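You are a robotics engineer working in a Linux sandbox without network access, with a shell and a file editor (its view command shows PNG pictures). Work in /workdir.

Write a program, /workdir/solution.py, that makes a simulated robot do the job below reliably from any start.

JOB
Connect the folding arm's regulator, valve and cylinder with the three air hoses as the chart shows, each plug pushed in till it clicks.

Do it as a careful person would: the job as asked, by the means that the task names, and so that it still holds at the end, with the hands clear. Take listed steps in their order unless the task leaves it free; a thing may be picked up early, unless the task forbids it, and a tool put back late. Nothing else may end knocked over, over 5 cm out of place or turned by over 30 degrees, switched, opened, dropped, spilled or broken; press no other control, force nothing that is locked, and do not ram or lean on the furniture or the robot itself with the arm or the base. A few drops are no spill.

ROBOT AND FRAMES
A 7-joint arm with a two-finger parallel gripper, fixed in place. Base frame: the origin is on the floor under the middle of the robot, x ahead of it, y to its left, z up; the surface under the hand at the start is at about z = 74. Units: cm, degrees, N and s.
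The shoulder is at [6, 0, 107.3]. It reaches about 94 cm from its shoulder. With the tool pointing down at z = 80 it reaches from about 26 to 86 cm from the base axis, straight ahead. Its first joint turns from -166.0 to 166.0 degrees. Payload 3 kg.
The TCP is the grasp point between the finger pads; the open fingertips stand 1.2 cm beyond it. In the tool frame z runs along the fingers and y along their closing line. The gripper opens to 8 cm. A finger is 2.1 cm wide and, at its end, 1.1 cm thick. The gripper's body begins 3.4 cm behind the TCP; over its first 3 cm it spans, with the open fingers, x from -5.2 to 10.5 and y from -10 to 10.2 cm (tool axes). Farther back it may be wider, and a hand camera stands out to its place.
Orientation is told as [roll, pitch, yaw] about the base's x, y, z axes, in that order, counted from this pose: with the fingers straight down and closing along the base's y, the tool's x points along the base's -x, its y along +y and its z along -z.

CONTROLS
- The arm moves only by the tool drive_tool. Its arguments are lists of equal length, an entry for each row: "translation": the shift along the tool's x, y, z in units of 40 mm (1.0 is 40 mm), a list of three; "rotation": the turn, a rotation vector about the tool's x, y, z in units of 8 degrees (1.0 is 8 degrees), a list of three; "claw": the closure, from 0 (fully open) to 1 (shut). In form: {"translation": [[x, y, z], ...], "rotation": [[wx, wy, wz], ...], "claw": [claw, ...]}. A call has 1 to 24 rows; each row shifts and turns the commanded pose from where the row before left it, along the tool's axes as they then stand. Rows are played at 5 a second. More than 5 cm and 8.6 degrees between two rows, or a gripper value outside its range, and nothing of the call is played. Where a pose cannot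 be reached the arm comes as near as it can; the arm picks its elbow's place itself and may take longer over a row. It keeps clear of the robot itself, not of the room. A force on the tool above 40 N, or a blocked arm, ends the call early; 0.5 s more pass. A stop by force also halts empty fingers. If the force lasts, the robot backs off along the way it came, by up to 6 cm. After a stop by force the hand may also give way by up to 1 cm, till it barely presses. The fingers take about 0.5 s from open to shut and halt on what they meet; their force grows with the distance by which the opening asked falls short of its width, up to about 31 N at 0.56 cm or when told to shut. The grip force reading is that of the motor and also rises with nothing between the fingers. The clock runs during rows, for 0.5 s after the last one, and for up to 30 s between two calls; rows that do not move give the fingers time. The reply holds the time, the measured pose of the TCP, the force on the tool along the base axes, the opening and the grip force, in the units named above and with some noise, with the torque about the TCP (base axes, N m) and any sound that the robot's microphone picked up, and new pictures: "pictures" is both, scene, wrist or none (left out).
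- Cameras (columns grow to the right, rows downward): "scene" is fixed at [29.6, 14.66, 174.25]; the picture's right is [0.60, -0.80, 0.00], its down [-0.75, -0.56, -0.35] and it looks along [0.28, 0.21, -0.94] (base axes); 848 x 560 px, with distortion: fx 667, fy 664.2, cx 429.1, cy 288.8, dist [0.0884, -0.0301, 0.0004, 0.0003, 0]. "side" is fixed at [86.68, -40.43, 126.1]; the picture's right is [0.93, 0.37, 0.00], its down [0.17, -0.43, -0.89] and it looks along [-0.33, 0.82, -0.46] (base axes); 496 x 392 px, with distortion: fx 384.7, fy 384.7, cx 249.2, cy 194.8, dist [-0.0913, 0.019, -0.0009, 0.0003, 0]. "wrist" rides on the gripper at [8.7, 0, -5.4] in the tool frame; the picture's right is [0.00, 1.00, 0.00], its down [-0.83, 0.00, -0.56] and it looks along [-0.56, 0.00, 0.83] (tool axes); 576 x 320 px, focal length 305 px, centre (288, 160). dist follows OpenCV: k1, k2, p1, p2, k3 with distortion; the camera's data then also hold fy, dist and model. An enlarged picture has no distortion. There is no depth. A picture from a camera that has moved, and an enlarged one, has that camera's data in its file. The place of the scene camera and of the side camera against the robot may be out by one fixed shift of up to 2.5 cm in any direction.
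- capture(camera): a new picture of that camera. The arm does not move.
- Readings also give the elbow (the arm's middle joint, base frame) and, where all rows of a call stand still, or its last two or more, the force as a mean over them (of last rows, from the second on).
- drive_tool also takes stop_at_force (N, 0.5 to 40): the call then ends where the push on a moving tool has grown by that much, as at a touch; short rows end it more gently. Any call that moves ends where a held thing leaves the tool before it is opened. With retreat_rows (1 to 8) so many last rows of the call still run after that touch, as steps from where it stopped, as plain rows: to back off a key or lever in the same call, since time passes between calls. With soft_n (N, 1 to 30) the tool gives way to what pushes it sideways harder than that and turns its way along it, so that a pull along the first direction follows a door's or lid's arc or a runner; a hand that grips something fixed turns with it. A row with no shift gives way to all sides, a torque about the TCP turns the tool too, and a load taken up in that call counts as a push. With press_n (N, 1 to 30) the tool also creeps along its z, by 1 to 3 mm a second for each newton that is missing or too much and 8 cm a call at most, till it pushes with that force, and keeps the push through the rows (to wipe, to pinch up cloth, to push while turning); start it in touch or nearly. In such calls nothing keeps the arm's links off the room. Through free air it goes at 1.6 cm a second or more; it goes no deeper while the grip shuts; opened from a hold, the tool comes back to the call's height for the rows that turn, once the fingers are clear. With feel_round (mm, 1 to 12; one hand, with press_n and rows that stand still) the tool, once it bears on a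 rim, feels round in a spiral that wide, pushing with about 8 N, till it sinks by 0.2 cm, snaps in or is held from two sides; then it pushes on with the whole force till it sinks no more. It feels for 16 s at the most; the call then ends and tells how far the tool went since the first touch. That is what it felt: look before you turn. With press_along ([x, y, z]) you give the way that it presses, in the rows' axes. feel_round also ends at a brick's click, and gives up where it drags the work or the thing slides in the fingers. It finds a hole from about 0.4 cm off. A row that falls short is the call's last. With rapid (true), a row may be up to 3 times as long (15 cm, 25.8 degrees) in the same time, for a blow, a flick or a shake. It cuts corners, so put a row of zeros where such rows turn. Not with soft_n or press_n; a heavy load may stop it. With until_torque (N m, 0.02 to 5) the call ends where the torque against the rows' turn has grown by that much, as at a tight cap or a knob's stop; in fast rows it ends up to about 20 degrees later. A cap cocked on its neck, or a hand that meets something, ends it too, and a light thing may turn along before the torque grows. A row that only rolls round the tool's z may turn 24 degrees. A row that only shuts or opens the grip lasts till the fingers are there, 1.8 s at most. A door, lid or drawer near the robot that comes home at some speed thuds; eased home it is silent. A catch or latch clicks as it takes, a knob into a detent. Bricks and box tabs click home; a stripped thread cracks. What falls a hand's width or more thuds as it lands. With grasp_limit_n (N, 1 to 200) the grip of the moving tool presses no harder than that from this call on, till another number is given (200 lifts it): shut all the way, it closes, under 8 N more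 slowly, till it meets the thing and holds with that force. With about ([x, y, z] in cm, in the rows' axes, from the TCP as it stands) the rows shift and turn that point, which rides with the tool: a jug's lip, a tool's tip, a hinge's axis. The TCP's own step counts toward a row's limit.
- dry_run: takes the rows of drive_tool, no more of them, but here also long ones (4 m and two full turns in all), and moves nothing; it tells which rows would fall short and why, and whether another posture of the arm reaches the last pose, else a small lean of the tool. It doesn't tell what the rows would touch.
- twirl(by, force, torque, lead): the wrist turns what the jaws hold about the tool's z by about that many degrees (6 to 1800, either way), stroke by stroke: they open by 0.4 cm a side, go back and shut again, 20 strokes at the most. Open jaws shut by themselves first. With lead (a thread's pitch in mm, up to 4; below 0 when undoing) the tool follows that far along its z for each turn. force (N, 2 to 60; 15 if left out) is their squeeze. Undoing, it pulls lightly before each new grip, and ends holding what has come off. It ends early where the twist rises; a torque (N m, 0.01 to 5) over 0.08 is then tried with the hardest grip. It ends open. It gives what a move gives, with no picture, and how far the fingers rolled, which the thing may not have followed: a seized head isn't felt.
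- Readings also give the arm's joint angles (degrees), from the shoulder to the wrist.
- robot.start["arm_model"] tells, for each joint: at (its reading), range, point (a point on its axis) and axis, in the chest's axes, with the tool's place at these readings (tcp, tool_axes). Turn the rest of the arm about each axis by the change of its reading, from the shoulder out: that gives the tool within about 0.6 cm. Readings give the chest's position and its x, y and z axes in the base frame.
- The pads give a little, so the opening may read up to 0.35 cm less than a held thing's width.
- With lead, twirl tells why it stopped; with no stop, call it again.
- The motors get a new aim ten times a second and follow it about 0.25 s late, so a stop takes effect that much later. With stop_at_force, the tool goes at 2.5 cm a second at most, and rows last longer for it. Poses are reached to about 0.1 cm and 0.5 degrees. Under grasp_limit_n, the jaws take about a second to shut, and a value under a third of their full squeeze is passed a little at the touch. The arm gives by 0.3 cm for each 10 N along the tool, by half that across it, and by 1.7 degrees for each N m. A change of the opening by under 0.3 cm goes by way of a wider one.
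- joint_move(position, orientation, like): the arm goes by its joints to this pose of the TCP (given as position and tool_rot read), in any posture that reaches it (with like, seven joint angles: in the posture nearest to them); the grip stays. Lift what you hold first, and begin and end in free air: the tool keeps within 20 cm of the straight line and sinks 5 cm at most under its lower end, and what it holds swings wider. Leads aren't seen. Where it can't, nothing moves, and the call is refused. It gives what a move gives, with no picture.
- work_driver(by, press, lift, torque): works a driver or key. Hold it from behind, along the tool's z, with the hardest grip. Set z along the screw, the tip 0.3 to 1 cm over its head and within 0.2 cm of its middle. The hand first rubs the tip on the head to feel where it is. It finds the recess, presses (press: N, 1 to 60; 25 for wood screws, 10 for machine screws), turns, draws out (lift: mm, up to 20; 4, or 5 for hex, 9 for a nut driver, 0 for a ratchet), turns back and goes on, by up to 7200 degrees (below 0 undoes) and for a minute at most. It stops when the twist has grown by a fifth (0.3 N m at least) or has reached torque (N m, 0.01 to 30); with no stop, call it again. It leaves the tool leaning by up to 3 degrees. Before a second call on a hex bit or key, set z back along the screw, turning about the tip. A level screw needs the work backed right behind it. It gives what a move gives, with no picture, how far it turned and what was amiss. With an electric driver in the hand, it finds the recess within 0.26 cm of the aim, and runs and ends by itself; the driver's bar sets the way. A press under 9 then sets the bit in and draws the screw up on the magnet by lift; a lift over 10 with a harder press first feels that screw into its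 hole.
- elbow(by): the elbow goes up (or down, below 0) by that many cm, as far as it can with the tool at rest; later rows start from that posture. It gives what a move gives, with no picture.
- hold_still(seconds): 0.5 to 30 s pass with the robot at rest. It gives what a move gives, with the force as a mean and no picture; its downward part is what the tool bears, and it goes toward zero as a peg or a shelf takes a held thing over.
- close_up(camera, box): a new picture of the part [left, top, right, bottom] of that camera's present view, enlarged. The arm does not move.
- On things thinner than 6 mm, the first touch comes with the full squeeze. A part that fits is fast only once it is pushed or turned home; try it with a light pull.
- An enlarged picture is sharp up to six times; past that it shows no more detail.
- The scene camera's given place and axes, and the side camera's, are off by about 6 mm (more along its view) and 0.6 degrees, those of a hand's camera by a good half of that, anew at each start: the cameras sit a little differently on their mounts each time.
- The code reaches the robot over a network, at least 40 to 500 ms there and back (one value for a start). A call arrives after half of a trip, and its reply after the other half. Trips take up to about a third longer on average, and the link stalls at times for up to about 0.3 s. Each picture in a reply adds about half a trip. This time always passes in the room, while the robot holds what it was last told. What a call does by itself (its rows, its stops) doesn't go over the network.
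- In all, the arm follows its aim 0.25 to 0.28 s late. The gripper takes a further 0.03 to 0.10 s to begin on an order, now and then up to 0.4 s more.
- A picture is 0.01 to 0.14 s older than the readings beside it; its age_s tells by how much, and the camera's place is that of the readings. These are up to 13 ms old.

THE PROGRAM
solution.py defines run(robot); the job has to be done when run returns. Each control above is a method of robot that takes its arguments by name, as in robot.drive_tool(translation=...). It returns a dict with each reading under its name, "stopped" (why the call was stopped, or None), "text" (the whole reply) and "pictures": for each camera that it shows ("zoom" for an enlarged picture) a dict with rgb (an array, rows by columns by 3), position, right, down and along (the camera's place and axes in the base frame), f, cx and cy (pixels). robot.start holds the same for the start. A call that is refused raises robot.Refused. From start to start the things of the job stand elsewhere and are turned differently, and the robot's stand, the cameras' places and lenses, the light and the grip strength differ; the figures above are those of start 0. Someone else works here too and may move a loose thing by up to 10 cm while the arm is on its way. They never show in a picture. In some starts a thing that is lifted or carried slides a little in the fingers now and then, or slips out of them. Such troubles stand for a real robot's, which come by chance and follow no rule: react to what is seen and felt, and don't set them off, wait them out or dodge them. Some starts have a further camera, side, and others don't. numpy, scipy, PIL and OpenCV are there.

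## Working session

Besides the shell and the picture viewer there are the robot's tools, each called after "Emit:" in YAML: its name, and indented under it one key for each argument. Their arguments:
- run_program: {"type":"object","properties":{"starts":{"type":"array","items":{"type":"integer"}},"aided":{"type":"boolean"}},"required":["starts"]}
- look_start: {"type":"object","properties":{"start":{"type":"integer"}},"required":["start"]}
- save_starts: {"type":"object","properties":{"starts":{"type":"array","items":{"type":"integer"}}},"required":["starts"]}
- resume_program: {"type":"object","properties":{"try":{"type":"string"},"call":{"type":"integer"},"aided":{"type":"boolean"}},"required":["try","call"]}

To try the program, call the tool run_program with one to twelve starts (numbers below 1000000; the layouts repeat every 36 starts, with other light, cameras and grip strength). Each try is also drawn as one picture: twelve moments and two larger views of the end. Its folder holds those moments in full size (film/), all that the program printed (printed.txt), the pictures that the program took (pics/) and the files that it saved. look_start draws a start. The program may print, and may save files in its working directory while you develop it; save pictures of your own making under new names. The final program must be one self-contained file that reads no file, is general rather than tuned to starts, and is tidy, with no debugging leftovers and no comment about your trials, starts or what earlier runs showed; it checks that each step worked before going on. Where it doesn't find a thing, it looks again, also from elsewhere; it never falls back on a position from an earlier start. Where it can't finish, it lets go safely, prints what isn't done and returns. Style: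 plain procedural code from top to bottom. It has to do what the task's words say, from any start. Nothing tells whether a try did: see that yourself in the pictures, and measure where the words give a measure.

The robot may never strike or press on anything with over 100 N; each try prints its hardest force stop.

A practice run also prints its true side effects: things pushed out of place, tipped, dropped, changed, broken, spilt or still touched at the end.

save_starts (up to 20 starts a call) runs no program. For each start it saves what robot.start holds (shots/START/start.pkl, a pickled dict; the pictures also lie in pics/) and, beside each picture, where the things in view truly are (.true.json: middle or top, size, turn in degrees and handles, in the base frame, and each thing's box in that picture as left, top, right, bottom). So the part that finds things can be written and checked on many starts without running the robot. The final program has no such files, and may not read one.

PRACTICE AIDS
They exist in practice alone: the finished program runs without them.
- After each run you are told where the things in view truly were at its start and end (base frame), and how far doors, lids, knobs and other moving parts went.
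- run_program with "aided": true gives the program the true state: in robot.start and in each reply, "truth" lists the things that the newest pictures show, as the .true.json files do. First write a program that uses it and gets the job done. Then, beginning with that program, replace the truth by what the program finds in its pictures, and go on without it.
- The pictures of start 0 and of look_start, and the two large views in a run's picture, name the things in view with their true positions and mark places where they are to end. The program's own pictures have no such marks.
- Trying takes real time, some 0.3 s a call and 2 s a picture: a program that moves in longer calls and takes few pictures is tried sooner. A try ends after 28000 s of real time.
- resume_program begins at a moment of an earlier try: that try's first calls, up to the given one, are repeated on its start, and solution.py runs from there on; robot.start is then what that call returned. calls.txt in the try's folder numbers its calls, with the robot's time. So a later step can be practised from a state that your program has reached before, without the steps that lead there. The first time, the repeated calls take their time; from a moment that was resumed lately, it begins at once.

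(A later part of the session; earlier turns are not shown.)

Emit:
run_program:
  starts: [3612,3613,3614,3615,3616,3617,3618,3619,3620,3621,3622,3623]

```text
start 3612: the program ran to its end; ended at 481 s after 192 calls; force stops 0; side effects: none; picture: runs/042_start3612/film.png
truly, at the start (base frame, cm): blue air hose middle [55.9, 4.7, 74.3]; blue hose plug middle [60.1, 19.8, 74.7], turned -55.0 degrees; blue hose plug middle [71.5, 3.3, 74.7], turned -55.0 degrees; red air hose middle [54.9, -38.6, 74.3]; red hose plug middle [66.0, -28.1, 74.7], turned -88.0 degrees; red hose plug middle [67.7, -47.5, 74.7], turned -85.0 degrees; yellow air hose middle [62.7, -15.5, 74.4]; yellow hose plug middle [76.0, -8.0, 74.7], turned -100.0 degrees; yellow hose plug middle [73.4, -25.4, 74.7], turned -90.0 degrees
truly, at the end (base frame, cm): blue air hose middle [68.8, 2.0, 76.7]; blue hose plug middle [80.9, 8.0, 79.2], turned -90.0 degrees; blue hose plug middle [80.9, -4.0, 79.2], turned -90.0 degrees; red air hose middle [68.8, -18.7, 76.8]; red hose plug middle [80.9, -13.0, 79.2], turned -90.0 degrees; red hose plug middle [80.9, -24.5, 79.2], turned -90.0 degrees; yellow air hose middle [70.6, -23.0, 77.0]; yellow hose plug middle [80.9, -8.5, 79.2], turned -90.0 degrees; yellow hose plug middle [80.9, -37.5, 79.2], turned -90.0 degrees; hose chart middle [105.6, -30.2, 87.3], turned -95.0 degrees
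B: its plug is pushed home
P: its plug is pushed home
A: its plug is pushed home
UP: its plug is pushed home
OUT: its plug is pushed home
DOWN: its plug is pushed home
All six plugs have clicked and sit in their ports.

start 3613: the program ran to its end; ended at 543 s after 220 calls; force stops 0; side effects: none; picture: runs/042_start3613/film.png
truly, at the start (base frame, cm): blue air hose middle [28.9, 62.3, 74.4]; blue hose plug middle [39.7, 73.5, 74.7], turned -84.0 degrees; blue hose plug middle [41.9, 53.6, 74.7], turned -84.0 degrees; red air hose middle [67.4, 12.9, 74.4]; red hose plug middle [76.0, 25.5, 74.7], turned -76.0 degrees; red hose plug middle [81.8, 6.9, 74.7], turned -73.0 degrees; yellow air hose middle [56.9, 28.6, 74.4]; yellow hose plug middle [53.2, 40.9, 74.7], turned -31.0 degrees; yellow hose plug middle [66.9, 39.4, 74.7], turned -4.0 degrees
truly, at the end (base frame, cm): blue air hose middle [43.8, 46.5, 76.7]; blue hose plug middle [48.0, 59.3, 79.2], turned -45.0 degrees; blue hose plug middle [56.5, 50.8, 79.2], turned -45.0 degrees; red air hose middle [58.3, 31.9, 76.8]; red hose plug middle [62.9, 44.5, 79.2], turned -45.0 degrees; red hose plug middle [71.0, 36.3, 79.2], turned -45.0 degrees; yellow air hose middle [62.6, 30.1, 77.0]; yellow hose plug middle [59.7, 47.6, 79.2], turned -44.0 degrees; yellow hose plug middle [80.2, 27.2, 79.2], turned -45.0 degrees; hose chart middle [83.1, 55.5, 87.3], turned -46.0 degrees
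B: its plug is pushed home
A: its plug is pushed home
P: its plug is pushed home
UP: its plug is drawn into the open
UP: its plug is pushed home
OUT: its plug is pushed home
DOWN: its plug is pushed home
All six plugs have clicked and sit in their ports.

start 3614: the program ran to its end; ended at 558 s after 233 calls; force stops 0; side effects: none; picture: runs/042_start3614/film.png
truly, at the start (base frame, cm): blue air hose middle [25.2, 29.1, 74.2]; blue hose plug middle [34.5, 41.6, 74.7], turned -77.0 degrees; blue hose plug middle [39.2, 22.1, 74.7], turned -76.0 degrees; red air hose middle [71.0, -7.4, 74.4]; red hose plug middle [64.0, 6.5, 74.7], turned -13.0 degrees; red hose plug middle [83.5, 2.0, 74.7], turned -13.0 degrees; yellow air hose middle [46.4, 18.1, 74.4]; yellow hose plug middle [55.2, 32.3, 74.7], turned -77.0 degrees; yellow hose plug middle [59.7, 12.8, 74.7], turned -77.0 degrees
truly, at the end (base frame, cm): blue air hose middle [43.7, 32.4, 76.7]; blue hose plug middle [48.0, 45.2, 79.2], turned -45.0 degrees; blue hose plug middle [56.5, 36.7, 79.2], turned -45.0 degrees; red air hose middle [58.4, 17.7, 76.8]; red hose plug middle [62.9, 30.3, 79.2], turned -45.0 degrees; red hose plug middle [71.0, 22.2, 79.2], turned -45.0 degrees; yellow air hose middle [63.4, 15.3, 77.0]; yellow hose plug middle [59.7, 33.5, 79.2], turned -45.0 degrees; yellow hose plug middle [80.1, 13.0, 79.2], turned -47.0 degrees; hose chart middle [95.8, 35.8, 87.3], turned -45.0 degrees
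B: its plug is pushed home
A: its plug is pushed home
P: its plug is drawn into the open
P: its plug is pushed home
UP: its plug is pushed home
OUT: its plug is pushed home
DOWN: its plug is pushed home
All six plugs have clicked and sit in their ports.

start 3615: the program ran to its end; ended at 484 s after 200 calls; force stops 0; side effects: none; picture: runs/042_start3615/film.png
truly, at the start (base frame, cm): blue air hose middle [26.2, 53.3, 74.4]; blue hose plug middle [33.9, 66.8, 74.7], turned -69.0 degrees; blue hose plug middle [40.9, 48.1, 74.7], turned -69.0 degrees; red air hose middle [52.3, 23.8, 74.4]; red hose plug middle [59.0, 37.9, 74.7], turned -65.0 degrees; red hose plug middle [67.4, 19.8, 74.7], turned -65.0 degrees; yellow air hose middle [48.6, 33.2, 74.6]; yellow hose plug middle [52.3, 48.4, 74.7], turned -53.0 degrees; yellow hose plug middle [64.1, 32.4, 74.7], turned -53.0 degrees
truly, at the end (base frame, cm): blue air hose middle [40.2, 50.0, 76.7]; blue hose plug middle [44.5, 62.8, 79.2], turned -45.0 degrees; blue hose plug middle [53.0, 54.4, 79.2], turned -45.0 degrees; red air hose middle [54.8, 35.5, 76.7]; red hose plug middle [59.3, 48.0, 79.2], turned -45.0 degrees; red hose plug middle [67.5, 39.9, 79.2], turned -45.0 degrees; yellow air hose middle [59.0, 33.5, 77.3]; yellow hose plug middle [56.2, 51.2, 79.2], turned -45.0 degrees; yellow hose plug middle [76.6, 30.7, 79.2], turned -45.0 degrees; hose chart middle [81.8, 66.5, 87.3], turned -43.0 degrees
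B: its plug is pushed home
P: its plug is pushed home
A: its plug is pushed home
UP: its plug is pushed home
OUT: its plug is pushed home
DOWN: its plug is pushed home
All six plugs have clicked and sit in their ports.

start 3616: the program ran to its end; ended at 518 s after 197 calls; force stops 0; side effects: none; picture: runs/042_start3616/film.png
truly, at the start (base frame, cm): blue air hose middle [24.5, 54.5, 74.4]; blue hose plug middle [30.0, 69.1, 74.7], turned -61.0 degrees; blue hose plug middle [39.9, 51.7, 74.7], turned -60.0 degrees; red air hose middle [67.4, 17.3, 74.4]; red hose plug middle [70.3, 32.6, 74.7], turned -51.0 degrees; red hose plug middle [83.0, 17.2, 74.7], turned -51.0 degrees; yellow air hose middle [51.3, 33.7, 74.4]; yellow hose plug middle [52.6, 49.3, 74.7], turned -45.0 degrees; yellow hose plug middle [66.8, 35.1, 74.7], turned -45.0 degrees
truly, at the end (base frame, cm): blue air hose middle [40.2, 50.1, 76.7]; blue hose plug middle [44.5, 62.9, 79.2], turned -45.0 degrees; blue hose plug middle [53.0, 54.4, 79.2], turned -45.0 degrees; red air hose middle [54.8, 35.4, 76.8]; red hose plug middle [59.3, 48.0, 79.2], turned -45.0 degrees; red hose plug middle [67.5, 39.9, 79.2], turned -45.0 degrees; yellow air hose middle [59.1, 33.7, 76.9]; yellow hose plug middle [56.2, 51.2, 79.2], turned -45.0 degrees; yellow hose plug middle [76.6, 30.7, 79.2], turned -45.0 degrees; hose chart middle [89.9, 49.6, 87.3], turned -45.0 degrees
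B: its plug is pushed home
P: its plug is pushed home
A: its plug is pushed home
UP: its plug is pushed home
OUT: its plug is pushed home
DOWN: its plug is pushed home
All six plugs have clicked and sit in their ports.

start 3617: the program ran to its end; ended at 482 s after 194 calls; force stops 0; side effects: none; picture: runs/042_start3617/film.png
truly, at the start (base frame, cm): blue air hose middle [29.5, 41.9, 74.3]; blue hose plug middle [36.3, 55.9, 74.7], turned -66.0 degrees; blue hose plug middle [44.6, 37.7, 74.7], turned -66.0 degrees; red air hose middle [60.0, 7.1, 74.3]; red hose plug middle [58.6, 22.8, 74.8], turned -35.0 degrees; red hose plug middle [75.9, 10.4, 74.7], turned -41.0 degrees; yellow air hose middle [55.2, 23.9, 74.4]; yellow hose plug middle [55.3, 39.5, 74.7], turned -40.0 degrees; yellow hose plug middle [70.6, 26.6, 74.7], turned -40.0 degrees
truly, at the end (base frame, cm): blue air hose middle [47.3, 43.0, 76.7]; blue hose plug middle [51.5, 55.8, 79.2], turned -45.0 degrees; blue hose plug middle [60.0, 47.3, 79.2], turned -45.0 degrees; red air hose middle [61.9, 28.3, 76.8]; red hose plug middle [66.4, 40.9, 79.2], turned -45.0 degrees; red hose plug middle [74.5, 32.8, 79.2], turned -45.0 degrees; yellow air hose middle [66.2, 26.6, 77.0]; yellow hose plug middle [63.2, 44.1, 79.2], turned -45.0 degrees; yellow hose plug middle [83.7, 23.6, 79.2], turned -45.0 degrees; hose chart middle [91.4, 48.6, 87.3], turned -45.0 degrees
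B: its plug is pushed home
P: its plug is pushed home
A: its plug is pushed home
UP: its plug is pushed home
OUT: its plug is pushed home
DOWN: its plug is pushed home
All six plugs have clicked and sit in their ports.

start 3618: the program ran to its end; ended at 546 s after 203 calls; force stops 0; side effects: none; picture: runs/042_start3618/film.png
truly, at the start (base frame, cm): blue air hose middle [21.9, 58.5, 74.4]; blue hose plug middle [28.0, 72.9, 74.7], turned -63.0 degrees; blue hose plug middle [37.2, 55.1, 74.7], turned -63.0 degrees; red air hose middle [68.3, 6.1, 74.4]; red hose plug middle [64.7, 21.3, 74.7], turned -27.0 degrees; red hose plug middle [82.6, 12.4, 74.7], turned -27.0 degrees; yellow air hose middle [42.2, 30.6, 74.4]; yellow hose plug middle [43.0, 46.2, 74.7], turned -43.0 degrees; yellow hose plug middle [57.6, 32.5, 74.7], turned -43.0 degrees
truly, at the end (base frame, cm): blue air hose middle [36.7, 46.5, 76.7]; blue hose plug middle [40.9, 59.3, 79.2], turned -45.0 degrees; blue hose plug middle [49.4, 50.8, 79.2], turned -45.0 degrees; red air hose middle [51.3, 31.9, 76.8]; red hose plug middle [55.8, 44.5, 79.2], turned -45.0 degrees; red hose plug middle [63.9, 36.3, 79.2], turned -45.0 degrees; yellow air hose middle [55.5, 30.1, 76.8]; yellow hose plug middle [52.6, 47.6, 79.2], turned -44.0 degrees; yellow hose plug middle [73.1, 27.1, 79.1], turned -46.0 degrees; hose chart middle [79.9, 56.8, 87.3], turned -52.0 degrees
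B: its plug is pushed home
A: its plug is pushed home
P: its plug is pushed home
UP: its plug is pushed home
OUT: its plug is pushed home
DOWN: its plug is pushed home
All six plugs have clicked and sit in their ports.

start 3619: the program ran to its end; ended at 507 s after 205 calls; force stops 0; side effects: none; picture: runs/042_start3619/film.png
truly, at the start (base frame, cm): blue air hose middle [29.1, 42.5, 74.4]; blue hose plug middle [38.0, 55.4, 74.7], turned -74.0 degrees; blue hose plug middle [43.4, 36.1, 74.7], turned -74.0 degrees; red air hose middle [76.4, -4.0, 74.4]; red hose plug middle [71.1, 10.6, 74.7], turned -20.0 degrees; red hose plug middle [89.9, 3.8, 74.7], turned -20.0 degrees; yellow air hose middle [49.1, 26.2, 74.4]; yellow hose plug middle [54.5, 40.9, 74.7], turned -60.0 degrees; yellow hose plug middle [64.5, 23.5, 74.7], turned -60.0 degrees
truly, at the end (base frame, cm): blue air hose middle [47.2, 35.9, 76.7]; blue hose plug middle [51.5, 48.7, 79.2], turned -45.0 degrees; blue hose plug middle [60.0, 40.2, 79.2], turned -45.0 degrees; red air hose middle [61.9, 21.3, 76.8]; red hose plug middle [66.4, 33.9, 79.2], turned -45.0 degrees; red hose plug middle [74.5, 25.7, 79.2], turned -45.0 degrees; yellow air hose middle [66.1, 19.5, 76.9]; yellow hose plug middle [63.2, 37.0, 79.2], turned -45.0 degrees; yellow hose plug middle [83.7, 16.5, 79.1], turned -46.0 degrees; hose chart middle [93.7, 43.3, 87.3], turned -38.0 degrees
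B: its plug is pushed home
P: its plug is pushed home
A: its plug is pushed home
UP: its plug is pushed home
OUT: its plug is pushed home
DOWN: its plug is pushed home
All six plugs have clicked and sit in their ports.

start 3620: the program ran to its end; ended at 650 s after 251 calls; force stops 0; side effects: none; picture: runs/042_start3620/film.png
truly, at the start (base frame, cm): blue air hose middle [39.6, 41.0, 74.4]; blue hose plug middle [50.1, 52.6, 74.7], turned -82.0 degrees; blue hose plug middle [52.9, 32.7, 74.7], turned -82.0 degrees; red air hose middle [61.4, 9.2, 74.3]; red hose plug middle [63.9, 24.5, 74.8], turned -49.0 degrees; red hose plug middle [77.0, 9.5, 74.7], turned -49.0 degrees; yellow air hose middle [56.0, 31.5, 74.4]; yellow hose plug middle [54.4, 44.6, 74.7], turned -41.0 degrees; yellow hose plug middle [69.6, 31.6, 74.7], turned -40.0 degrees
truly, at the end (base frame, cm): blue air hose middle [47.3, 43.0, 76.7]; blue hose plug middle [51.6, 55.8, 79.2], turned -45.0 degrees; blue hose plug middle [60.0, 47.3, 79.2], turned -45.0 degrees; red air hose middle [61.8, 28.3, 77.0]; red hose plug middle [66.4, 40.9, 79.2], turned -45.0 degrees; red hose plug middle [74.5, 32.8, 79.2], turned -45.0 degrees; yellow air hose middle [67.9, 28.7, 77.9]; yellow hose plug middle [63.2, 44.1, 79.2], turned -44.0 degrees; yellow hose plug middle [83.7, 23.6, 79.2], turned -46.0 degrees; hose chart middle [96.4, 48.6, 87.3], turned -40.0 degrees
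P: its plug is drawn into the open
B: its plug is pushed home
P: its plug is pushed home
A: its plug is drawn into the open
A: its plug is pushed home
UP: its plug is pushed home
OUT: its plug is pushed home
DOWN: its plug is pushed home
All six plugs have clicked and sit in their ports.

start 3621: the program ran to its end; ended at 552 s after 219 calls; force stops 0; side effects: none; picture: runs/042_start3621/film.png
truly, at the start (base frame, cm): blue air hose middle [28.2, 35.4, 74.4]; blue hose plug middle [24.8, 50.6, 74.7], turned -27.0 degrees; blue hose plug middle [42.6, 41.5, 74.7], turned -27.0 degrees; red air hose middle [62.0, 0.7, 74.4]; red hose plug middle [61.5, 14.6, 74.7], turned -42.0 degrees; red hose plug middle [75.8, 6.9, 74.7], turned -27.0 degrees; yellow air hose middle [46.7, 18.2, 74.4]; yellow hose plug middle [44.1, 33.5, 74.7], turned -29.0 degrees; yellow hose plug middle [61.4, 23.7, 74.7], turned -32.0 degrees
truly, at the end (base frame, cm): blue air hose middle [36.6, 39.5, 76.7]; blue hose plug middle [40.9, 52.2, 79.2], turned -45.0 degrees; blue hose plug middle [49.4, 43.8, 79.2], turned -45.0 degrees; red air hose middle [51.3, 24.8, 76.8]; red hose plug middle [55.8, 37.4, 79.2], turned -45.0 degrees; red hose plug middle [63.9, 29.3, 79.2], turned -45.0 degrees; yellow air hose middle [55.5, 23.1, 76.8]; yellow hose plug middle [52.6, 40.6, 79.2], turned -45.0 degrees; yellow hose plug middle [73.1, 20.1, 79.1], turned -46.0 degrees; hose chart middle [87.4, 42.0, 87.3], turned -54.0 degrees
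B: the plug slipped out of the fingers
B: its plug is pushed home
P: its plug is pushed home
A: its plug is pushed home
UP: its plug is pushed home
OUT: its plug is pushed home
DOWN: its plug is pushed home
All six plugs have clicked and sit in their ports.

start 3622: the program ran to its end; ended at 502 s after 196 calls; force stops 0; side effects: none; picture: runs/042_start3622/film.png
truly, at the start (base frame, cm): blue air hose middle [22.4, 46.8, 74.4]; blue hose plug middle [31.8, 59.3, 74.7], turned -77.0 degrees; blue hose plug middle [36.4, 39.8, 74.7], turned -77.0 degrees; red air hose middle [59.7, -0.3, 74.4]; red hose plug middle [67.3, 13.3, 74.7], turned -69.0 degrees; red hose plug middle [74.4, -5.4, 74.7], turned -69.0 degrees; yellow air hose middle [45.6, 20.6, 74.4]; yellow hose plug middle [53.7, 34.0, 74.7], turned -71.0 degrees; yellow hose plug middle [60.1, 15.0, 74.7], turned -71.0 degrees
truly, at the end (base frame, cm): blue air hose middle [40.2, 35.9, 76.7]; blue hose plug middle [44.5, 48.7, 79.2], turned -45.0 degrees; blue hose plug middle [53.0, 40.2, 79.2], turned -45.0 degrees; red air hose middle [54.8, 21.3, 76.8]; red hose plug middle [59.3, 33.9, 79.2], turned -45.0 degrees; red hose plug middle [67.5, 25.7, 79.2], turned -45.0 degrees; yellow air hose middle [59.1, 19.5, 77.0]; yellow hose plug middle [56.2, 37.0, 79.2], turned -45.0 degrees; yellow hose plug middle [76.6, 16.5, 79.2], turned -46.0 degrees; hose chart middle [83.8, 48.8, 87.3], turned -40.0 degrees
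B: its plug is pushed home
A: its plug is pushed home
P: its plug is pushed home
UP: its plug is pushed home
OUT: its plug is pushed home
DOWN: its plug is pushed home
All six plugs have clicked and sit in their ports.

start 3623: the program ran to its end; ended at 593 s after 208 calls; force stops 0; side effects: none; picture: runs/042_start3623/film.png
truly, at the start (base frame, cm): blue air hose middle [26.5, 40.5, 74.4]; blue hose plug middle [23.6, 55.9, 74.7], turned -29.0 degrees; blue hose plug middle [41.0, 46.1, 74.7], turned -29.0 degrees; red air hose middle [60.1, 0.1, 74.4]; red hose plug middle [61.3, 15.7, 74.7], turned -44.0 degrees; red hose plug middle [75.6, 1.7, 74.7], turned -44.0 degrees; yellow air hose middle [39.2, 25.7, 74.4]; yellow hose plug middle [44.9, 40.2, 74.7], turned -61.0 degrees; yellow hose plug middle [54.5, 22.6, 74.7], turned -61.0 degrees
truly, at the end (base frame, cm): blue air hose middle [36.7, 39.4, 76.7]; blue hose plug middle [40.9, 52.2, 79.2], turned -45.0 degrees; blue hose plug middle [49.4, 43.8, 79.2], turned -45.0 degrees; red air hose middle [51.3, 24.8, 76.8]; red hose plug middle [55.8, 37.4, 79.2], turned -45.0 degrees; red hose plug middle [63.9, 29.3, 79.2], turned -45.0 degrees; yellow air hose middle [55.5, 23.0, 77.0]; yellow hose plug middle [52.6, 40.6, 79.2], turned -44.0 degrees; yellow hose plug middle [73.1, 20.1, 79.2], turned -45.0 degrees; hose chart middle [79.6, 48.4, 87.3], turned -46.0 degrees
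B: its plug is pushed home
P: its plug is pushed home
A: its plug is pushed home
UP: its plug is pushed home
OUT: its plug is pushed home
DOWN: its plug is pushed home
All six plugs have clicked and sit in their ports.
```

Emit:
run_program:
  starts: [3624,3625,3626,3627,3628,3629,3630,3631,3632,3633,3634,3635]

```text
start 3624: the program ran to its end; ended at 623 s after 251 calls; force stops 0; side effects: none; picture: runs/043_start3624/film.png
truly, at the start (base frame, cm): blue air hose middle [28.8, 43.4, 74.5]; blue hose plug middle [30.8, 58.5, 74.7], turned -48.0 degrees; blue hose plug middle [44.4, 44.5, 74.7], turned -48.0 degrees; red air hose middle [64.0, 18.8, 74.4]; red hose plug middle [67.4, 34.1, 74.7], turned -52.0 degrees; red hose plug middle [79.6, 18.2, 74.7], turned -52.0 degrees; yellow air hose middle [37.7, 40.0, 74.4]; yellow hose plug middle [46.9, 52.6, 74.7], turned -76.0 degrees; yellow hose plug middle [51.7, 33.2, 74.7], turned -76.0 degrees
truly, at the end (base frame, cm): blue air hose middle [40.2, 51.7, 77.3]; blue hose plug middle [40.9, 66.4, 79.1], turned -45.0 degrees; blue hose plug middle [49.5, 57.9, 79.2], turned -44.0 degrees; red air hose middle [51.5, 38.7, 76.7]; red hose plug middle [55.8, 51.5, 79.2], turned -45.0 degrees; red hose plug middle [63.9, 43.4, 79.2], turned -45.0 degrees; yellow air hose middle [54.9, 38.3, 76.9]; yellow hose plug middle [52.6, 54.7, 79.2], turned -45.0 degrees; yellow hose plug middle [73.1, 34.2, 79.2], turned -46.0 degrees; hose chart middle [79.5, 66.8, 87.3], turned -43.0 degrees
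B: its plug is drawn into the open
P: its plug is pushed home
B: the plug slipped out of the fingers
B: its plug is pushed home
A: its plug is pushed home
UP: its plug is pushed home
OUT: its plug is pushed home
DOWN: its plug is pushed home
All six plugs have clicked and sit in their ports.

start 3625: the program ran to its end; ended at 527 s after 203 calls; force stops 0; side effects: none; picture: runs/043_start3625/film.png
truly, at the start (base frame, cm): blue air hose middle [23.4, 41.6, 74.4]; blue hose plug middle [31.5, 54.8, 74.7], turned -71.0 degrees; blue hose plug middle [37.8, 36.6, 74.7], turned -68.0 degrees; red air hose middle [64.5, 2.1, 74.4]; red hose plug middle [65.3, 17.7, 74.7], turned -43.0 degrees; red hose plug middle [80.0, 4.0, 74.7], turned -43.0 degrees; yellow air hose middle [44.7, 25.7, 74.4]; yellow hose plug middle [44.5, 41.1, 74.7], turned -40.0 degrees; yellow hose plug middle [59.9, 29.0, 74.7], turned -38.0 degrees
truly, at the end (base frame, cm): blue air hose middle [36.7, 39.4, 76.7]; blue hose plug middle [40.9, 52.3, 79.2], turned -45.0 degrees; blue hose plug middle [49.4, 43.8, 79.2], turned -45.0 degrees; red air hose middle [51.3, 24.8, 76.8]; red hose plug middle [55.8, 37.4, 79.2], turned -45.0 degrees; red hose plug middle [63.9, 29.3, 79.2], turned -45.0 degrees; yellow air hose middle [55.5, 23.0, 76.9]; yellow hose plug middle [52.6, 40.6, 79.2], turned -45.0 degrees; yellow hose plug middle [73.1, 20.1, 79.2], turned -45.0 degrees; hose chart middle [83.9, 45.5, 87.3], turned -44.0 degrees
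B: its plug is pushed home
A: its plug is pushed home
P: its plug is pushed home
UP: its plug is pushed home
OUT: its plug is pushed home
DOWN: its plug is pushed home
All six plugs have clicked and sit in their ports.

start 3626: the program ran to its end; ended at 554 s after 203 calls; force stops 0; side effects: none; picture: runs/043_start3626/film.png
truly, at the start (base frame, cm): blue air hose middle [28.6, 32.0, 74.4]; blue hose plug middle [25.0, 47.2, 74.7], turned -27.0 degrees; blue hose plug middle [42.9, 38.2, 74.7], turned -27.0 degrees; red air hose middle [53.9, -3.9, 73.8]; red hose plug middle [60.6, 10.1, 74.8], turned -65.0 degrees; red hose plug middle [68.9, -8.1, 74.7], turned -65.0 degrees; yellow air hose middle [44.9, 16.5, 74.4]; yellow hose plug middle [48.0, 31.8, 74.7], turned -52.0 degrees; yellow hose plug middle [60.5, 16.1, 74.7], turned -52.0 degrees
truly, at the end (base frame, cm): blue air hose middle [40.2, 35.9, 76.7]; blue hose plug middle [44.5, 48.7, 79.2], turned -45.0 degrees; blue hose plug middle [53.0, 40.2, 79.2], turned -45.0 degrees; red air hose middle [54.8, 21.3, 76.8]; red hose plug middle [59.3, 33.9, 79.2], turned -45.0 degrees; red hose plug middle [67.5, 25.7, 79.2], turned -45.0 degrees; yellow air hose middle [59.1, 19.5, 77.0]; yellow hose plug middle [56.1, 37.0, 79.2], turned -45.0 degrees; yellow hose plug middle [76.6, 16.5, 79.2], turned -45.0 degrees; hose chart middle [85.4, 42.8, 87.3], turned -41.0 degrees
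B: its plug is pushed home
P: its plug is pushed home
A: its plug is pushed home
UP: its plug is pushed home
OUT: its plug is pushed home
DOWN: its plug is pushed home
All six plugs have clicked and sit in their ports.

start 3627: the program ran to its end; ended at 560 s after 203 calls; force stops 0; side effects: none; picture: runs/043_start3627/film.png
truly, at the start (base frame, cm): blue air hose middle [37.1, 32.7, 74.4]; blue hose plug middle [30.4, 46.8, 74.7], turned -14.0 degrees; blue hose plug middle [49.8, 41.8, 74.7], turned -14.0 degrees; red air hose middle [65.2, 1.2, 74.4]; red hose plug middle [76.3, 12.2, 74.7], turned -85.0 degrees; red hose plug middle [78.1, -7.8, 74.7], turned -85.0 degrees; yellow air hose middle [56.8, 17.9, 74.4]; yellow hose plug middle [55.2, 33.5, 74.7], turned -34.0 degrees; yellow hose plug middle [71.8, 22.3, 74.7], turned -34.0 degrees
truly, at the end (base frame, cm): blue air hose middle [47.3, 35.9, 76.7]; blue hose plug middle [51.5, 48.7, 79.2], turned -45.0 degrees; blue hose plug middle [60.0, 40.2, 79.2], turned -45.0 degrees; red air hose middle [61.9, 21.3, 76.7]; red hose plug middle [66.4, 33.9, 79.2], turned -45.0 degrees; red hose plug middle [74.5, 25.7, 79.2], turned -45.0 degrees; yellow air hose middle [66.2, 19.5, 76.9]; yellow hose plug middle [63.2, 37.0, 79.2], turned -45.0 degrees; yellow hose plug middle [83.7, 16.5, 79.2], turned -45.0 degrees; hose chart middle [98.4, 41.2, 87.3], turned -48.0 degrees
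B: its plug is pushed home
A: its plug is pushed home
P: its plug is pushed home
UP: its plug is pushed home
OUT: its plug is pushed home
DOWN: its plug is pushed home
All six plugs have clicked and sit in their ports.

start 3628: the program ran to its end; ended at 488 s after 198 calls; force stops 0; side effects: none; picture: runs/043_start3628/film.png
truly, at the start (base frame, cm): blue air hose middle [21.2, 40.7, 74.5]; blue hose plug middle [20.0, 56.5, 74.7], turned -34.0 degrees; blue hose plug middle [36.5, 44.1, 74.8], turned -37.0 degrees; red air hose middle [69.9, 5.0, 74.4]; red hose plug middle [64.7, 19.6, 74.7], turned -20.0 degrees; red hose plug middle [83.5, 12.8, 74.7], turned -20.0 degrees; yellow air hose middle [35.4, 32.2, 74.4]; yellow hose plug middle [33.4, 47.5, 74.7], turned -35.0 degrees; yellow hose plug middle [50.5, 36.9, 74.7], turned -33.0 degrees
truly, at the end (base frame, cm): blue air hose middle [40.1, 44.7, 77.3]; blue hose plug middle [40.9, 59.3, 79.2], turned -45.0 degrees; blue hose plug middle [49.5, 50.8, 79.2], turned -43.0 degrees; red air hose middle [51.3, 31.8, 76.8]; red hose plug middle [55.8, 44.5, 79.2], turned -45.0 degrees; red hose plug middle [63.9, 36.3, 79.2], turned -45.0 degrees; yellow air hose middle [54.8, 31.3, 76.8]; yellow hose plug middle [52.6, 47.7, 79.2], turned -46.0 degrees; yellow hose plug middle [73.1, 27.2, 79.1], turned -47.0 degrees; hose chart middle [78.9, 58.9, 87.3], turned -49.0 degrees
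B: its plug is pushed home
A: its plug is pushed home
P: its plug is pushed home
UP: its plug is pushed home
OUT: its plug is pushed home
DOWN: its plug is pushed home
All six plugs have clicked and sit in their ports.

start 3629: the program ran to its end; ended at 655 s after 246 calls; force stops 0; side effects: none; picture: runs/043_start3629/film.png
truly, at the start (base frame, cm): blue air hose middle [41.7, 28.0, 74.5]; blue hose plug middle [40.3, 44.1, 74.7], turned -31.0 degrees; blue hose plug middle [56.2, 32.0, 74.8], turned -32.0 degrees; red air hose middle [71.5, 9.9, 74.4]; red hose plug middle [73.1, 25.4, 74.7], turned -46.0 degrees; red hose plug middle [87.1, 11.1, 74.7], turned -46.0 degrees; yellow air hose middle [56.5, 24.7, 74.4]; yellow hose plug middle [52.0, 39.7, 74.7], turned -24.0 degrees; yellow hose plug middle [70.4, 31.7, 74.7], turned -23.0 degrees
truly, at the end (base frame, cm): blue air hose middle [47.3, 43.0, 76.7]; blue hose plug middle [51.5, 55.8, 79.2], turned -46.0 degrees; blue hose plug middle [60.0, 47.3, 79.2], turned -45.0 degrees; red air hose middle [61.9, 28.3, 76.8]; red hose plug middle [66.4, 40.9, 79.2], turned -45.0 degrees; red hose plug middle [74.5, 32.8, 79.2], turned -45.0 degrees; yellow air hose middle [66.1, 26.6, 76.8]; yellow hose plug middle [63.2, 44.1, 79.2], turned -45.0 degrees; yellow hose plug middle [83.7, 23.6, 79.1], turned -46.0 degrees; hose chart middle [99.1, 44.4, 87.3], turned -52.0 degrees
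B: its plug is pushed home
P: its plug is drawn into the open
A: its plug is pushed home
P: its plug is drawn into the open
P: its plug is pushed home
UP: its plug is pushed home
OUT: its plug is pushed home
DOWN: its plug is pushed home
All six plugs have clicked and sit in their ports.

start 3630: the program ran to its end; ended at 502 s after 201 calls; force stops 0; side effects: none; picture: runs/043_start3630/film.png
truly, at the start (base frame, cm): blue air hose middle [34.1, 60.3, 74.4]; blue hose plug middle [45.1, 71.3, 74.7], turned -85.0 degrees; blue hose plug middle [46.9, 51.4, 74.7], turned -85.0 degrees; red air hose middle [73.0, -0.2, 74.4]; red hose plug middle [68.7, 14.8, 74.7], turned -24.0 degrees; red hose plug middle [87.0, 6.7, 74.7], turned -24.0 degrees; yellow air hose middle [49.1, 30.5, 74.4]; yellow hose plug middle [57.6, 43.6, 74.7], turned -73.0 degrees; yellow hose plug middle [63.5, 24.5, 74.7], turned -73.0 degrees
truly, at the end (base frame, cm): blue air hose middle [47.3, 42.9, 76.6]; blue hose plug middle [51.6, 55.8, 79.2], turned -46.0 degrees; blue hose plug middle [60.0, 47.3, 79.2], turned -45.0 degrees; red air hose middle [61.9, 28.4, 76.8]; red hose plug middle [66.4, 40.9, 79.2], turned -45.0 degrees; red hose plug middle [74.5, 32.8, 79.2], turned -45.0 degrees; yellow air hose middle [66.2, 26.6, 77.0]; yellow hose plug middle [63.2, 44.1, 79.2], turned -45.0 degrees; yellow hose plug middle [83.7, 23.6, 79.2], turned -45.0 degrees; hose chart middle [94.0, 54.1, 87.3], turned -45.0 degrees
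B: its plug is pushed home
P: its plug is pushed home
A: its plug is pushed home
UP: its plug is pushed home
OUT: its plug is pushed home
DOWN: its plug is pushed home
All six plugs have clicked and sit in their ports.

start 3631: the program ran to its end; ended at 533 s after 205 calls; force stops 0; side effects: none; picture: runs/043_start3631/film.png
truly, at the start (base frame, cm): blue air hose middle [19.3, 49.5, 74.4]; blue hose plug middle [22.5, 64.7, 74.7], turned -52.0 degrees; blue hose plug middle [34.9, 49.1, 74.7], turned -52.0 degrees; red air hose middle [45.6, 9.1, 74.3]; red hose plug middle [48.0, 24.5, 74.7], turned -49.0 degrees; red hose plug middle [61.2, 9.5, 74.7], turned -49.0 degrees; yellow air hose middle [38.6, 27.0, 74.5]; yellow hose plug middle [47.0, 40.1, 74.7], turned -73.0 degrees; yellow hose plug middle [53.0, 21.0, 74.8], turned -73.0 degrees
truly, at the end (base frame, cm): blue air hose middle [33.1, 43.0, 76.7]; blue hose plug middle [37.4, 55.8, 79.2], turned -45.0 degrees; blue hose plug middle [45.9, 47.3, 79.2], turned -45.0 degrees; red air hose middle [47.7, 28.5, 76.7]; red hose plug middle [52.3, 40.9, 79.2], turned -45.0 degrees; red hose plug middle [60.4, 32.8, 79.2], turned -45.0 degrees; yellow air hose middle [52.0, 26.4, 77.4]; yellow hose plug middle [49.1, 44.1, 79.2], turned -45.0 degrees; yellow hose plug middle [69.6, 23.6, 79.2], turned -45.0 degrees; hose chart middle [74.3, 56.7, 87.3], turned -44.0 degrees
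B: its plug is pushed home
P: its plug is pushed home
A: its plug is pushed home
UP: its plug is pushed home
OUT: its plug is pushed home
DOWN: its plug is pushed home
All six plugs have clicked and sit in their ports.

start 3632: the program ran to its end; ended at 790 s after 307 calls; force stops 0; side effects: none; picture: runs/043_start3632/film.png
truly, at the start (base frame, cm): blue air hose middle [17.7, 48.1, 74.4]; blue hose plug middle [26.9, 60.7, 74.7], turned -76.0 degrees; blue hose plug middle [31.7, 41.2, 74.7], turned -76.0 degrees; red air hose middle [49.7, 9.0, 74.4]; red hose plug middle [57.7, 22.4, 74.7], turned -71.0 degrees; red hose plug middle [64.3, 3.5, 74.7], turned -71.0 degrees; yellow air hose middle [37.2, 25.8, 74.4]; yellow hose plug middle [41.3, 40.9, 74.7], turned -55.0 degrees; yellow hose plug middle [52.7, 24.4, 74.7], turned -55.0 degrees
truly, at the end (base frame, cm): blue air hose middle [33.1, 43.0, 76.7]; blue hose plug middle [37.4, 55.8, 79.2], turned -45.0 degrees; blue hose plug middle [45.9, 47.3, 79.2], turned -45.0 degrees; red air hose middle [47.7, 28.4, 76.8]; red hose plug middle [52.3, 40.9, 79.2], turned -45.0 degrees; red hose plug middle [60.4, 32.8, 79.2], turned -45.0 degrees; yellow air hose middle [52.0, 26.5, 77.0]; yellow hose plug middle [49.1, 44.1, 79.2], turned -45.0 degrees; yellow hose plug middle [69.6, 23.6, 79.2], turned -45.0 degrees; hose chart middle [81.5, 43.3, 87.3], turned -48.0 degrees
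B: its plug is pushed home
P: its plug is pushed home
A: the fingers did not get hold of the plug
A: the fingers did not get hold of the plug
A: the fingers did not get hold of its hose
UP: the fingers did not get hold of its hose
A: its plug is drawn into the open
UP: its plug is pushed home
A: its plug is pushed home
OUT: its plug is pushed home
DOWN: its plug is pushed home
All six plugs have clicked and sit in their ports.

start 3633: the program ran to its end; ended at 606 s after 241 calls; force stops 0; side effects: none; picture: runs/043_start3633/film.png
truly, at the start (base frame, cm): blue air hose middle [29.2, 43.1, 74.5]; blue hose plug middle [22.6, 56.7, 74.7], turned -15.0 degrees; blue hose plug middle [41.1, 53.1, 74.8], turned -11.0 degrees; red air hose middle [58.7, 6.9, 74.4]; red hose plug middle [58.8, 22.5, 74.7], turned -40.0 degrees; red hose plug middle [74.1, 9.6, 74.7], turned -40.0 degrees; yellow air hose middle [37.8, 36.8, 74.6]; yellow hose plug middle [47.9, 47.4, 74.7], turned -89.0 degrees; yellow hose plug middle [51.5, 27.7, 74.7], turned -88.0 degrees
truly, at the end (base frame, cm): blue air hose middle [40.3, 44.8, 76.9]; blue hose plug middle [40.9, 59.3, 79.2], turned -45.0 degrees; blue hose plug middle [49.5, 50.8, 79.2], turned -44.0 degrees; red air hose middle [51.1, 31.9, 77.2]; red hose plug middle [55.8, 44.5, 79.2], turned -45.0 degrees; red hose plug middle [63.9, 36.3, 79.2], turned -45.0 degrees; yellow air hose middle [54.8, 31.0, 77.4]; yellow hose plug middle [52.6, 47.7, 79.2], turned -45.0 degrees; yellow hose plug middle [73.1, 27.2, 79.2], turned -46.0 degrees; hose chart middle [82.5, 59.7, 87.3], turned -45.0 degrees
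B: its plug is pushed home
A: its plug is pushed home
P: its plug is drawn into the open
P: its plug is pushed home
UP: its plug is pushed home
OUT: its plug is pushed home
DOWN: its plug is pushed home
All six plugs have clicked and sit in their ports.

start 3634: the program ran to its end; ended at 517 s after 192 calls; force stops 0; side effects: none; picture: runs/043_start3634/film.png
truly, at the start (base frame, cm): blue air hose middle [49.6, -0.7, 74.5]; blue hose plug middle [61.5, 8.9, 74.7], turned -91.0 degrees; blue hose plug middle [61.7, -10.5, 74.7], turned -90.0 degrees; red air hose middle [45.7, -39.6, 74.3]; red hose plug middle [60.5, -34.7, 74.7], turned -111.0 degrees; red hose plug middle [53.2, -53.3, 74.7], turned -111.0 degrees; yellow air hose middle [53.1, -3.8, 74.4]; yellow hose plug middle [67.3, 2.7, 74.7], turned -105.0 degrees; yellow hose plug middle [62.0, -16.6, 74.7], turned -105.0 degrees
truly, at the end (base frame, cm): blue air hose middle [59.9, -1.9, 77.6]; blue hose plug middle [70.9, 8.0, 79.2], turned -90.0 degrees; blue hose plug middle [70.9, -4.0, 79.2], turned -89.0 degrees; red air hose middle [58.8, -19.1, 76.8]; red hose plug middle [70.9, -13.0, 79.2], turned -90.0 degrees; red hose plug middle [70.9, -24.5, 79.2], turned -90.0 degrees; yellow air hose middle [60.8, -21.8, 77.1]; yellow hose plug middle [70.9, -8.5, 79.2], turned -90.0 degrees; yellow hose plug middle [70.9, -37.5, 79.2], turned -91.0 degrees; hose chart middle [95.5, -31.9, 87.3], turned -99.0 degrees
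P: its plug is pushed home
B: its plug is pushed home
A: its plug is pushed home
UP: its plug is pushed home
OUT: its plug is pushed home
DOWN: its plug is pushed home
All six plugs have clicked and sit in their ports.

start 3635: the program ran to its end; ended at 662 s after 262 calls; force stops 0; side effects: none; picture: runs/043_start3635/film.png
truly, at the start (base frame, cm): blue air hose middle [24.1, 60.1, 74.4]; blue hose plug middle [29.2, 74.9, 74.7], turned -59.0 degrees; blue hose plug middle [39.6, 57.8, 74.7], turned -59.0 degrees; red air hose middle [53.8, 16.3, 74.3]; red hose plug middle [57.7, 31.4, 74.7], turned -54.0 degrees; red hose plug middle [69.3, 15.1, 74.7], turned -54.0 degrees; yellow air hose middle [38.7, 37.8, 74.4]; yellow hose plug middle [43.8, 52.6, 74.7], turned -59.0 degrees; yellow hose plug middle [54.1, 35.4, 74.7], turned -59.0 degrees
truly, at the end (base frame, cm): blue air hose middle [36.6, 53.6, 76.7]; blue hose plug middle [40.9, 66.4, 79.2], turned -46.0 degrees; blue hose plug middle [49.4, 57.9, 79.2], turned -45.0 degrees; red air hose middle [51.2, 39.0, 76.8]; red hose plug middle [55.8, 51.5, 79.2], turned -45.0 degrees; red hose plug middle [63.9, 43.4, 79.2], turned -45.0 degrees; yellow air hose middle [55.5, 37.2, 76.9]; yellow hose plug middle [52.6, 54.7, 79.2], turned -45.0 degrees; yellow hose plug middle [73.1, 34.2, 79.1], turned -45.0 degrees; hose chart middle [76.7, 62.9, 87.3], turned -42.0 degrees
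B: its plug is pushed home
P: its plug is pushed home
A: its plug is drawn into the open
A: the plug slipped out of the fingers
A: its plug is pushed home
UP: its plug is pushed home
OUT: the plug slipped out of the fingers
OUT: its plug is pushed home
DOWN: its plug is pushed home
All six plugs have clicked and sit in their ports.
```

```bash
cd /workdir && cmp solution.py solution_v041.py && echo same && wc solution.py && ls runs | tail -15 && ls runs/043_start3632
```

```text
same
 1176  7180 55911 solution.py
042_start3621
042_start3622
042_start3623
043_start3624
043_start3625
043_start3626
043_start3627
043_start3628
043_start3629
043_start3630
043_start3631
043_start3632
043_start3633
043_start3634
043_start3635
calls.txt
film
film.png
pics
printed.txt
solution.py
```

```bash
cd /workdir && cat runs/043_start3632/printed.txt; sed -n 1,200p runs/043_start3632/calls.txt | cut -c1-160 | head -80
```

```text
B: its plug is pushed home
P: its plug is pushed home
A: the fingers did not get hold of the plug
A: the fingers did not get hold of the plug
A: the fingers did not get hold of its hose
UP: the fingers did not get hold of its hose
A: its plug is drawn into the open
UP: its plug is pushed home
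A: its plug is pushed home
OUT: its plug is pushed home
DOWN: its plug is pushed home
All six plugs have clicked and sit in their ports.
1 0.1 s capture
2 4.3 s drive_tool
3 4.4 s capture
4 8.4 s drive_tool
5 8.6 s capture
6 10.7 s drive_tool
7 10.8 s capture
8 13.1 s drive_tool
9 13.2 s capture
10 15.3 s drive_tool
11 15.5 s capture
12 18.0 s drive_tool
13 18.2 s capture
14 20.7 s drive_tool
15 20.8 s capture
16 23.1 s drive_tool
17 23.2 s capture
18 25.4 s drive_tool
19 25.5 s capture
20 31.2 s drive_tool
21 32.7 s drive_tool
22 36.8 s joint_move
23 40.6 s drive_tool
24 40.8 s capture
25 45.2 s drive_tool
26 45.3 s capture
27 48.3 s drive_tool
28 48.4 s capture
29 51.6 s drive_tool
30 51.7 s capture
31 54.9 s drive_tool
32 55.0 s capture
33 59.6 s drive_tool
34 59.7 s capture
35 70.5 s drive_tool
36 74.0 s drive_tool
37 74.2 s capture
38 77.4 s drive_tool
39 79.6 s drive_tool
40 81.1 s drive_tool
41 89.0 s drive_tool
42 89.9 s drive_tool
43 93.2 s drive_tool
44 95.1 s drive_tool
45 97.3 s drive_tool
46 103.7 s drive_tool
47 105.5 s drive_tool
48 107.2 s joint_move
49 111.1 s drive_tool
50 111.2 s capture
51 115.6 s drive_tool
52 115.7 s capture
53 118.7 s drive_tool
54 118.8 s capture
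55 122.0 s drive_tool
56 122.1 s capture
57 125.3 s drive_tool
58 125.4 s capture
59 130.1 s drive_tool
60 130.2 s capture
61 141.4 s drive_tool
62 145.0 s drive_tool
63 145.1 s capture
64 148.7 s drive_tool
65 149.5 s drive_tool
66 151.8 s drive_tool
67 153.2 s drive_tool
68 163.8 s drive_tool
69 164.6 s drive_tool
70 165.5 s drive_tool
71 166.3 s drive_tool
72 170.0 s drive_tool
73 171.5 s drive_tool
74 173.8 s drive_tool
75 180.1 s drive_tool
76 181.8 s drive_tool
77 183.6 s joint_move
78 187.4 s drive_tool
79 187.6 s capture
80 191.9 s drive_tool
```

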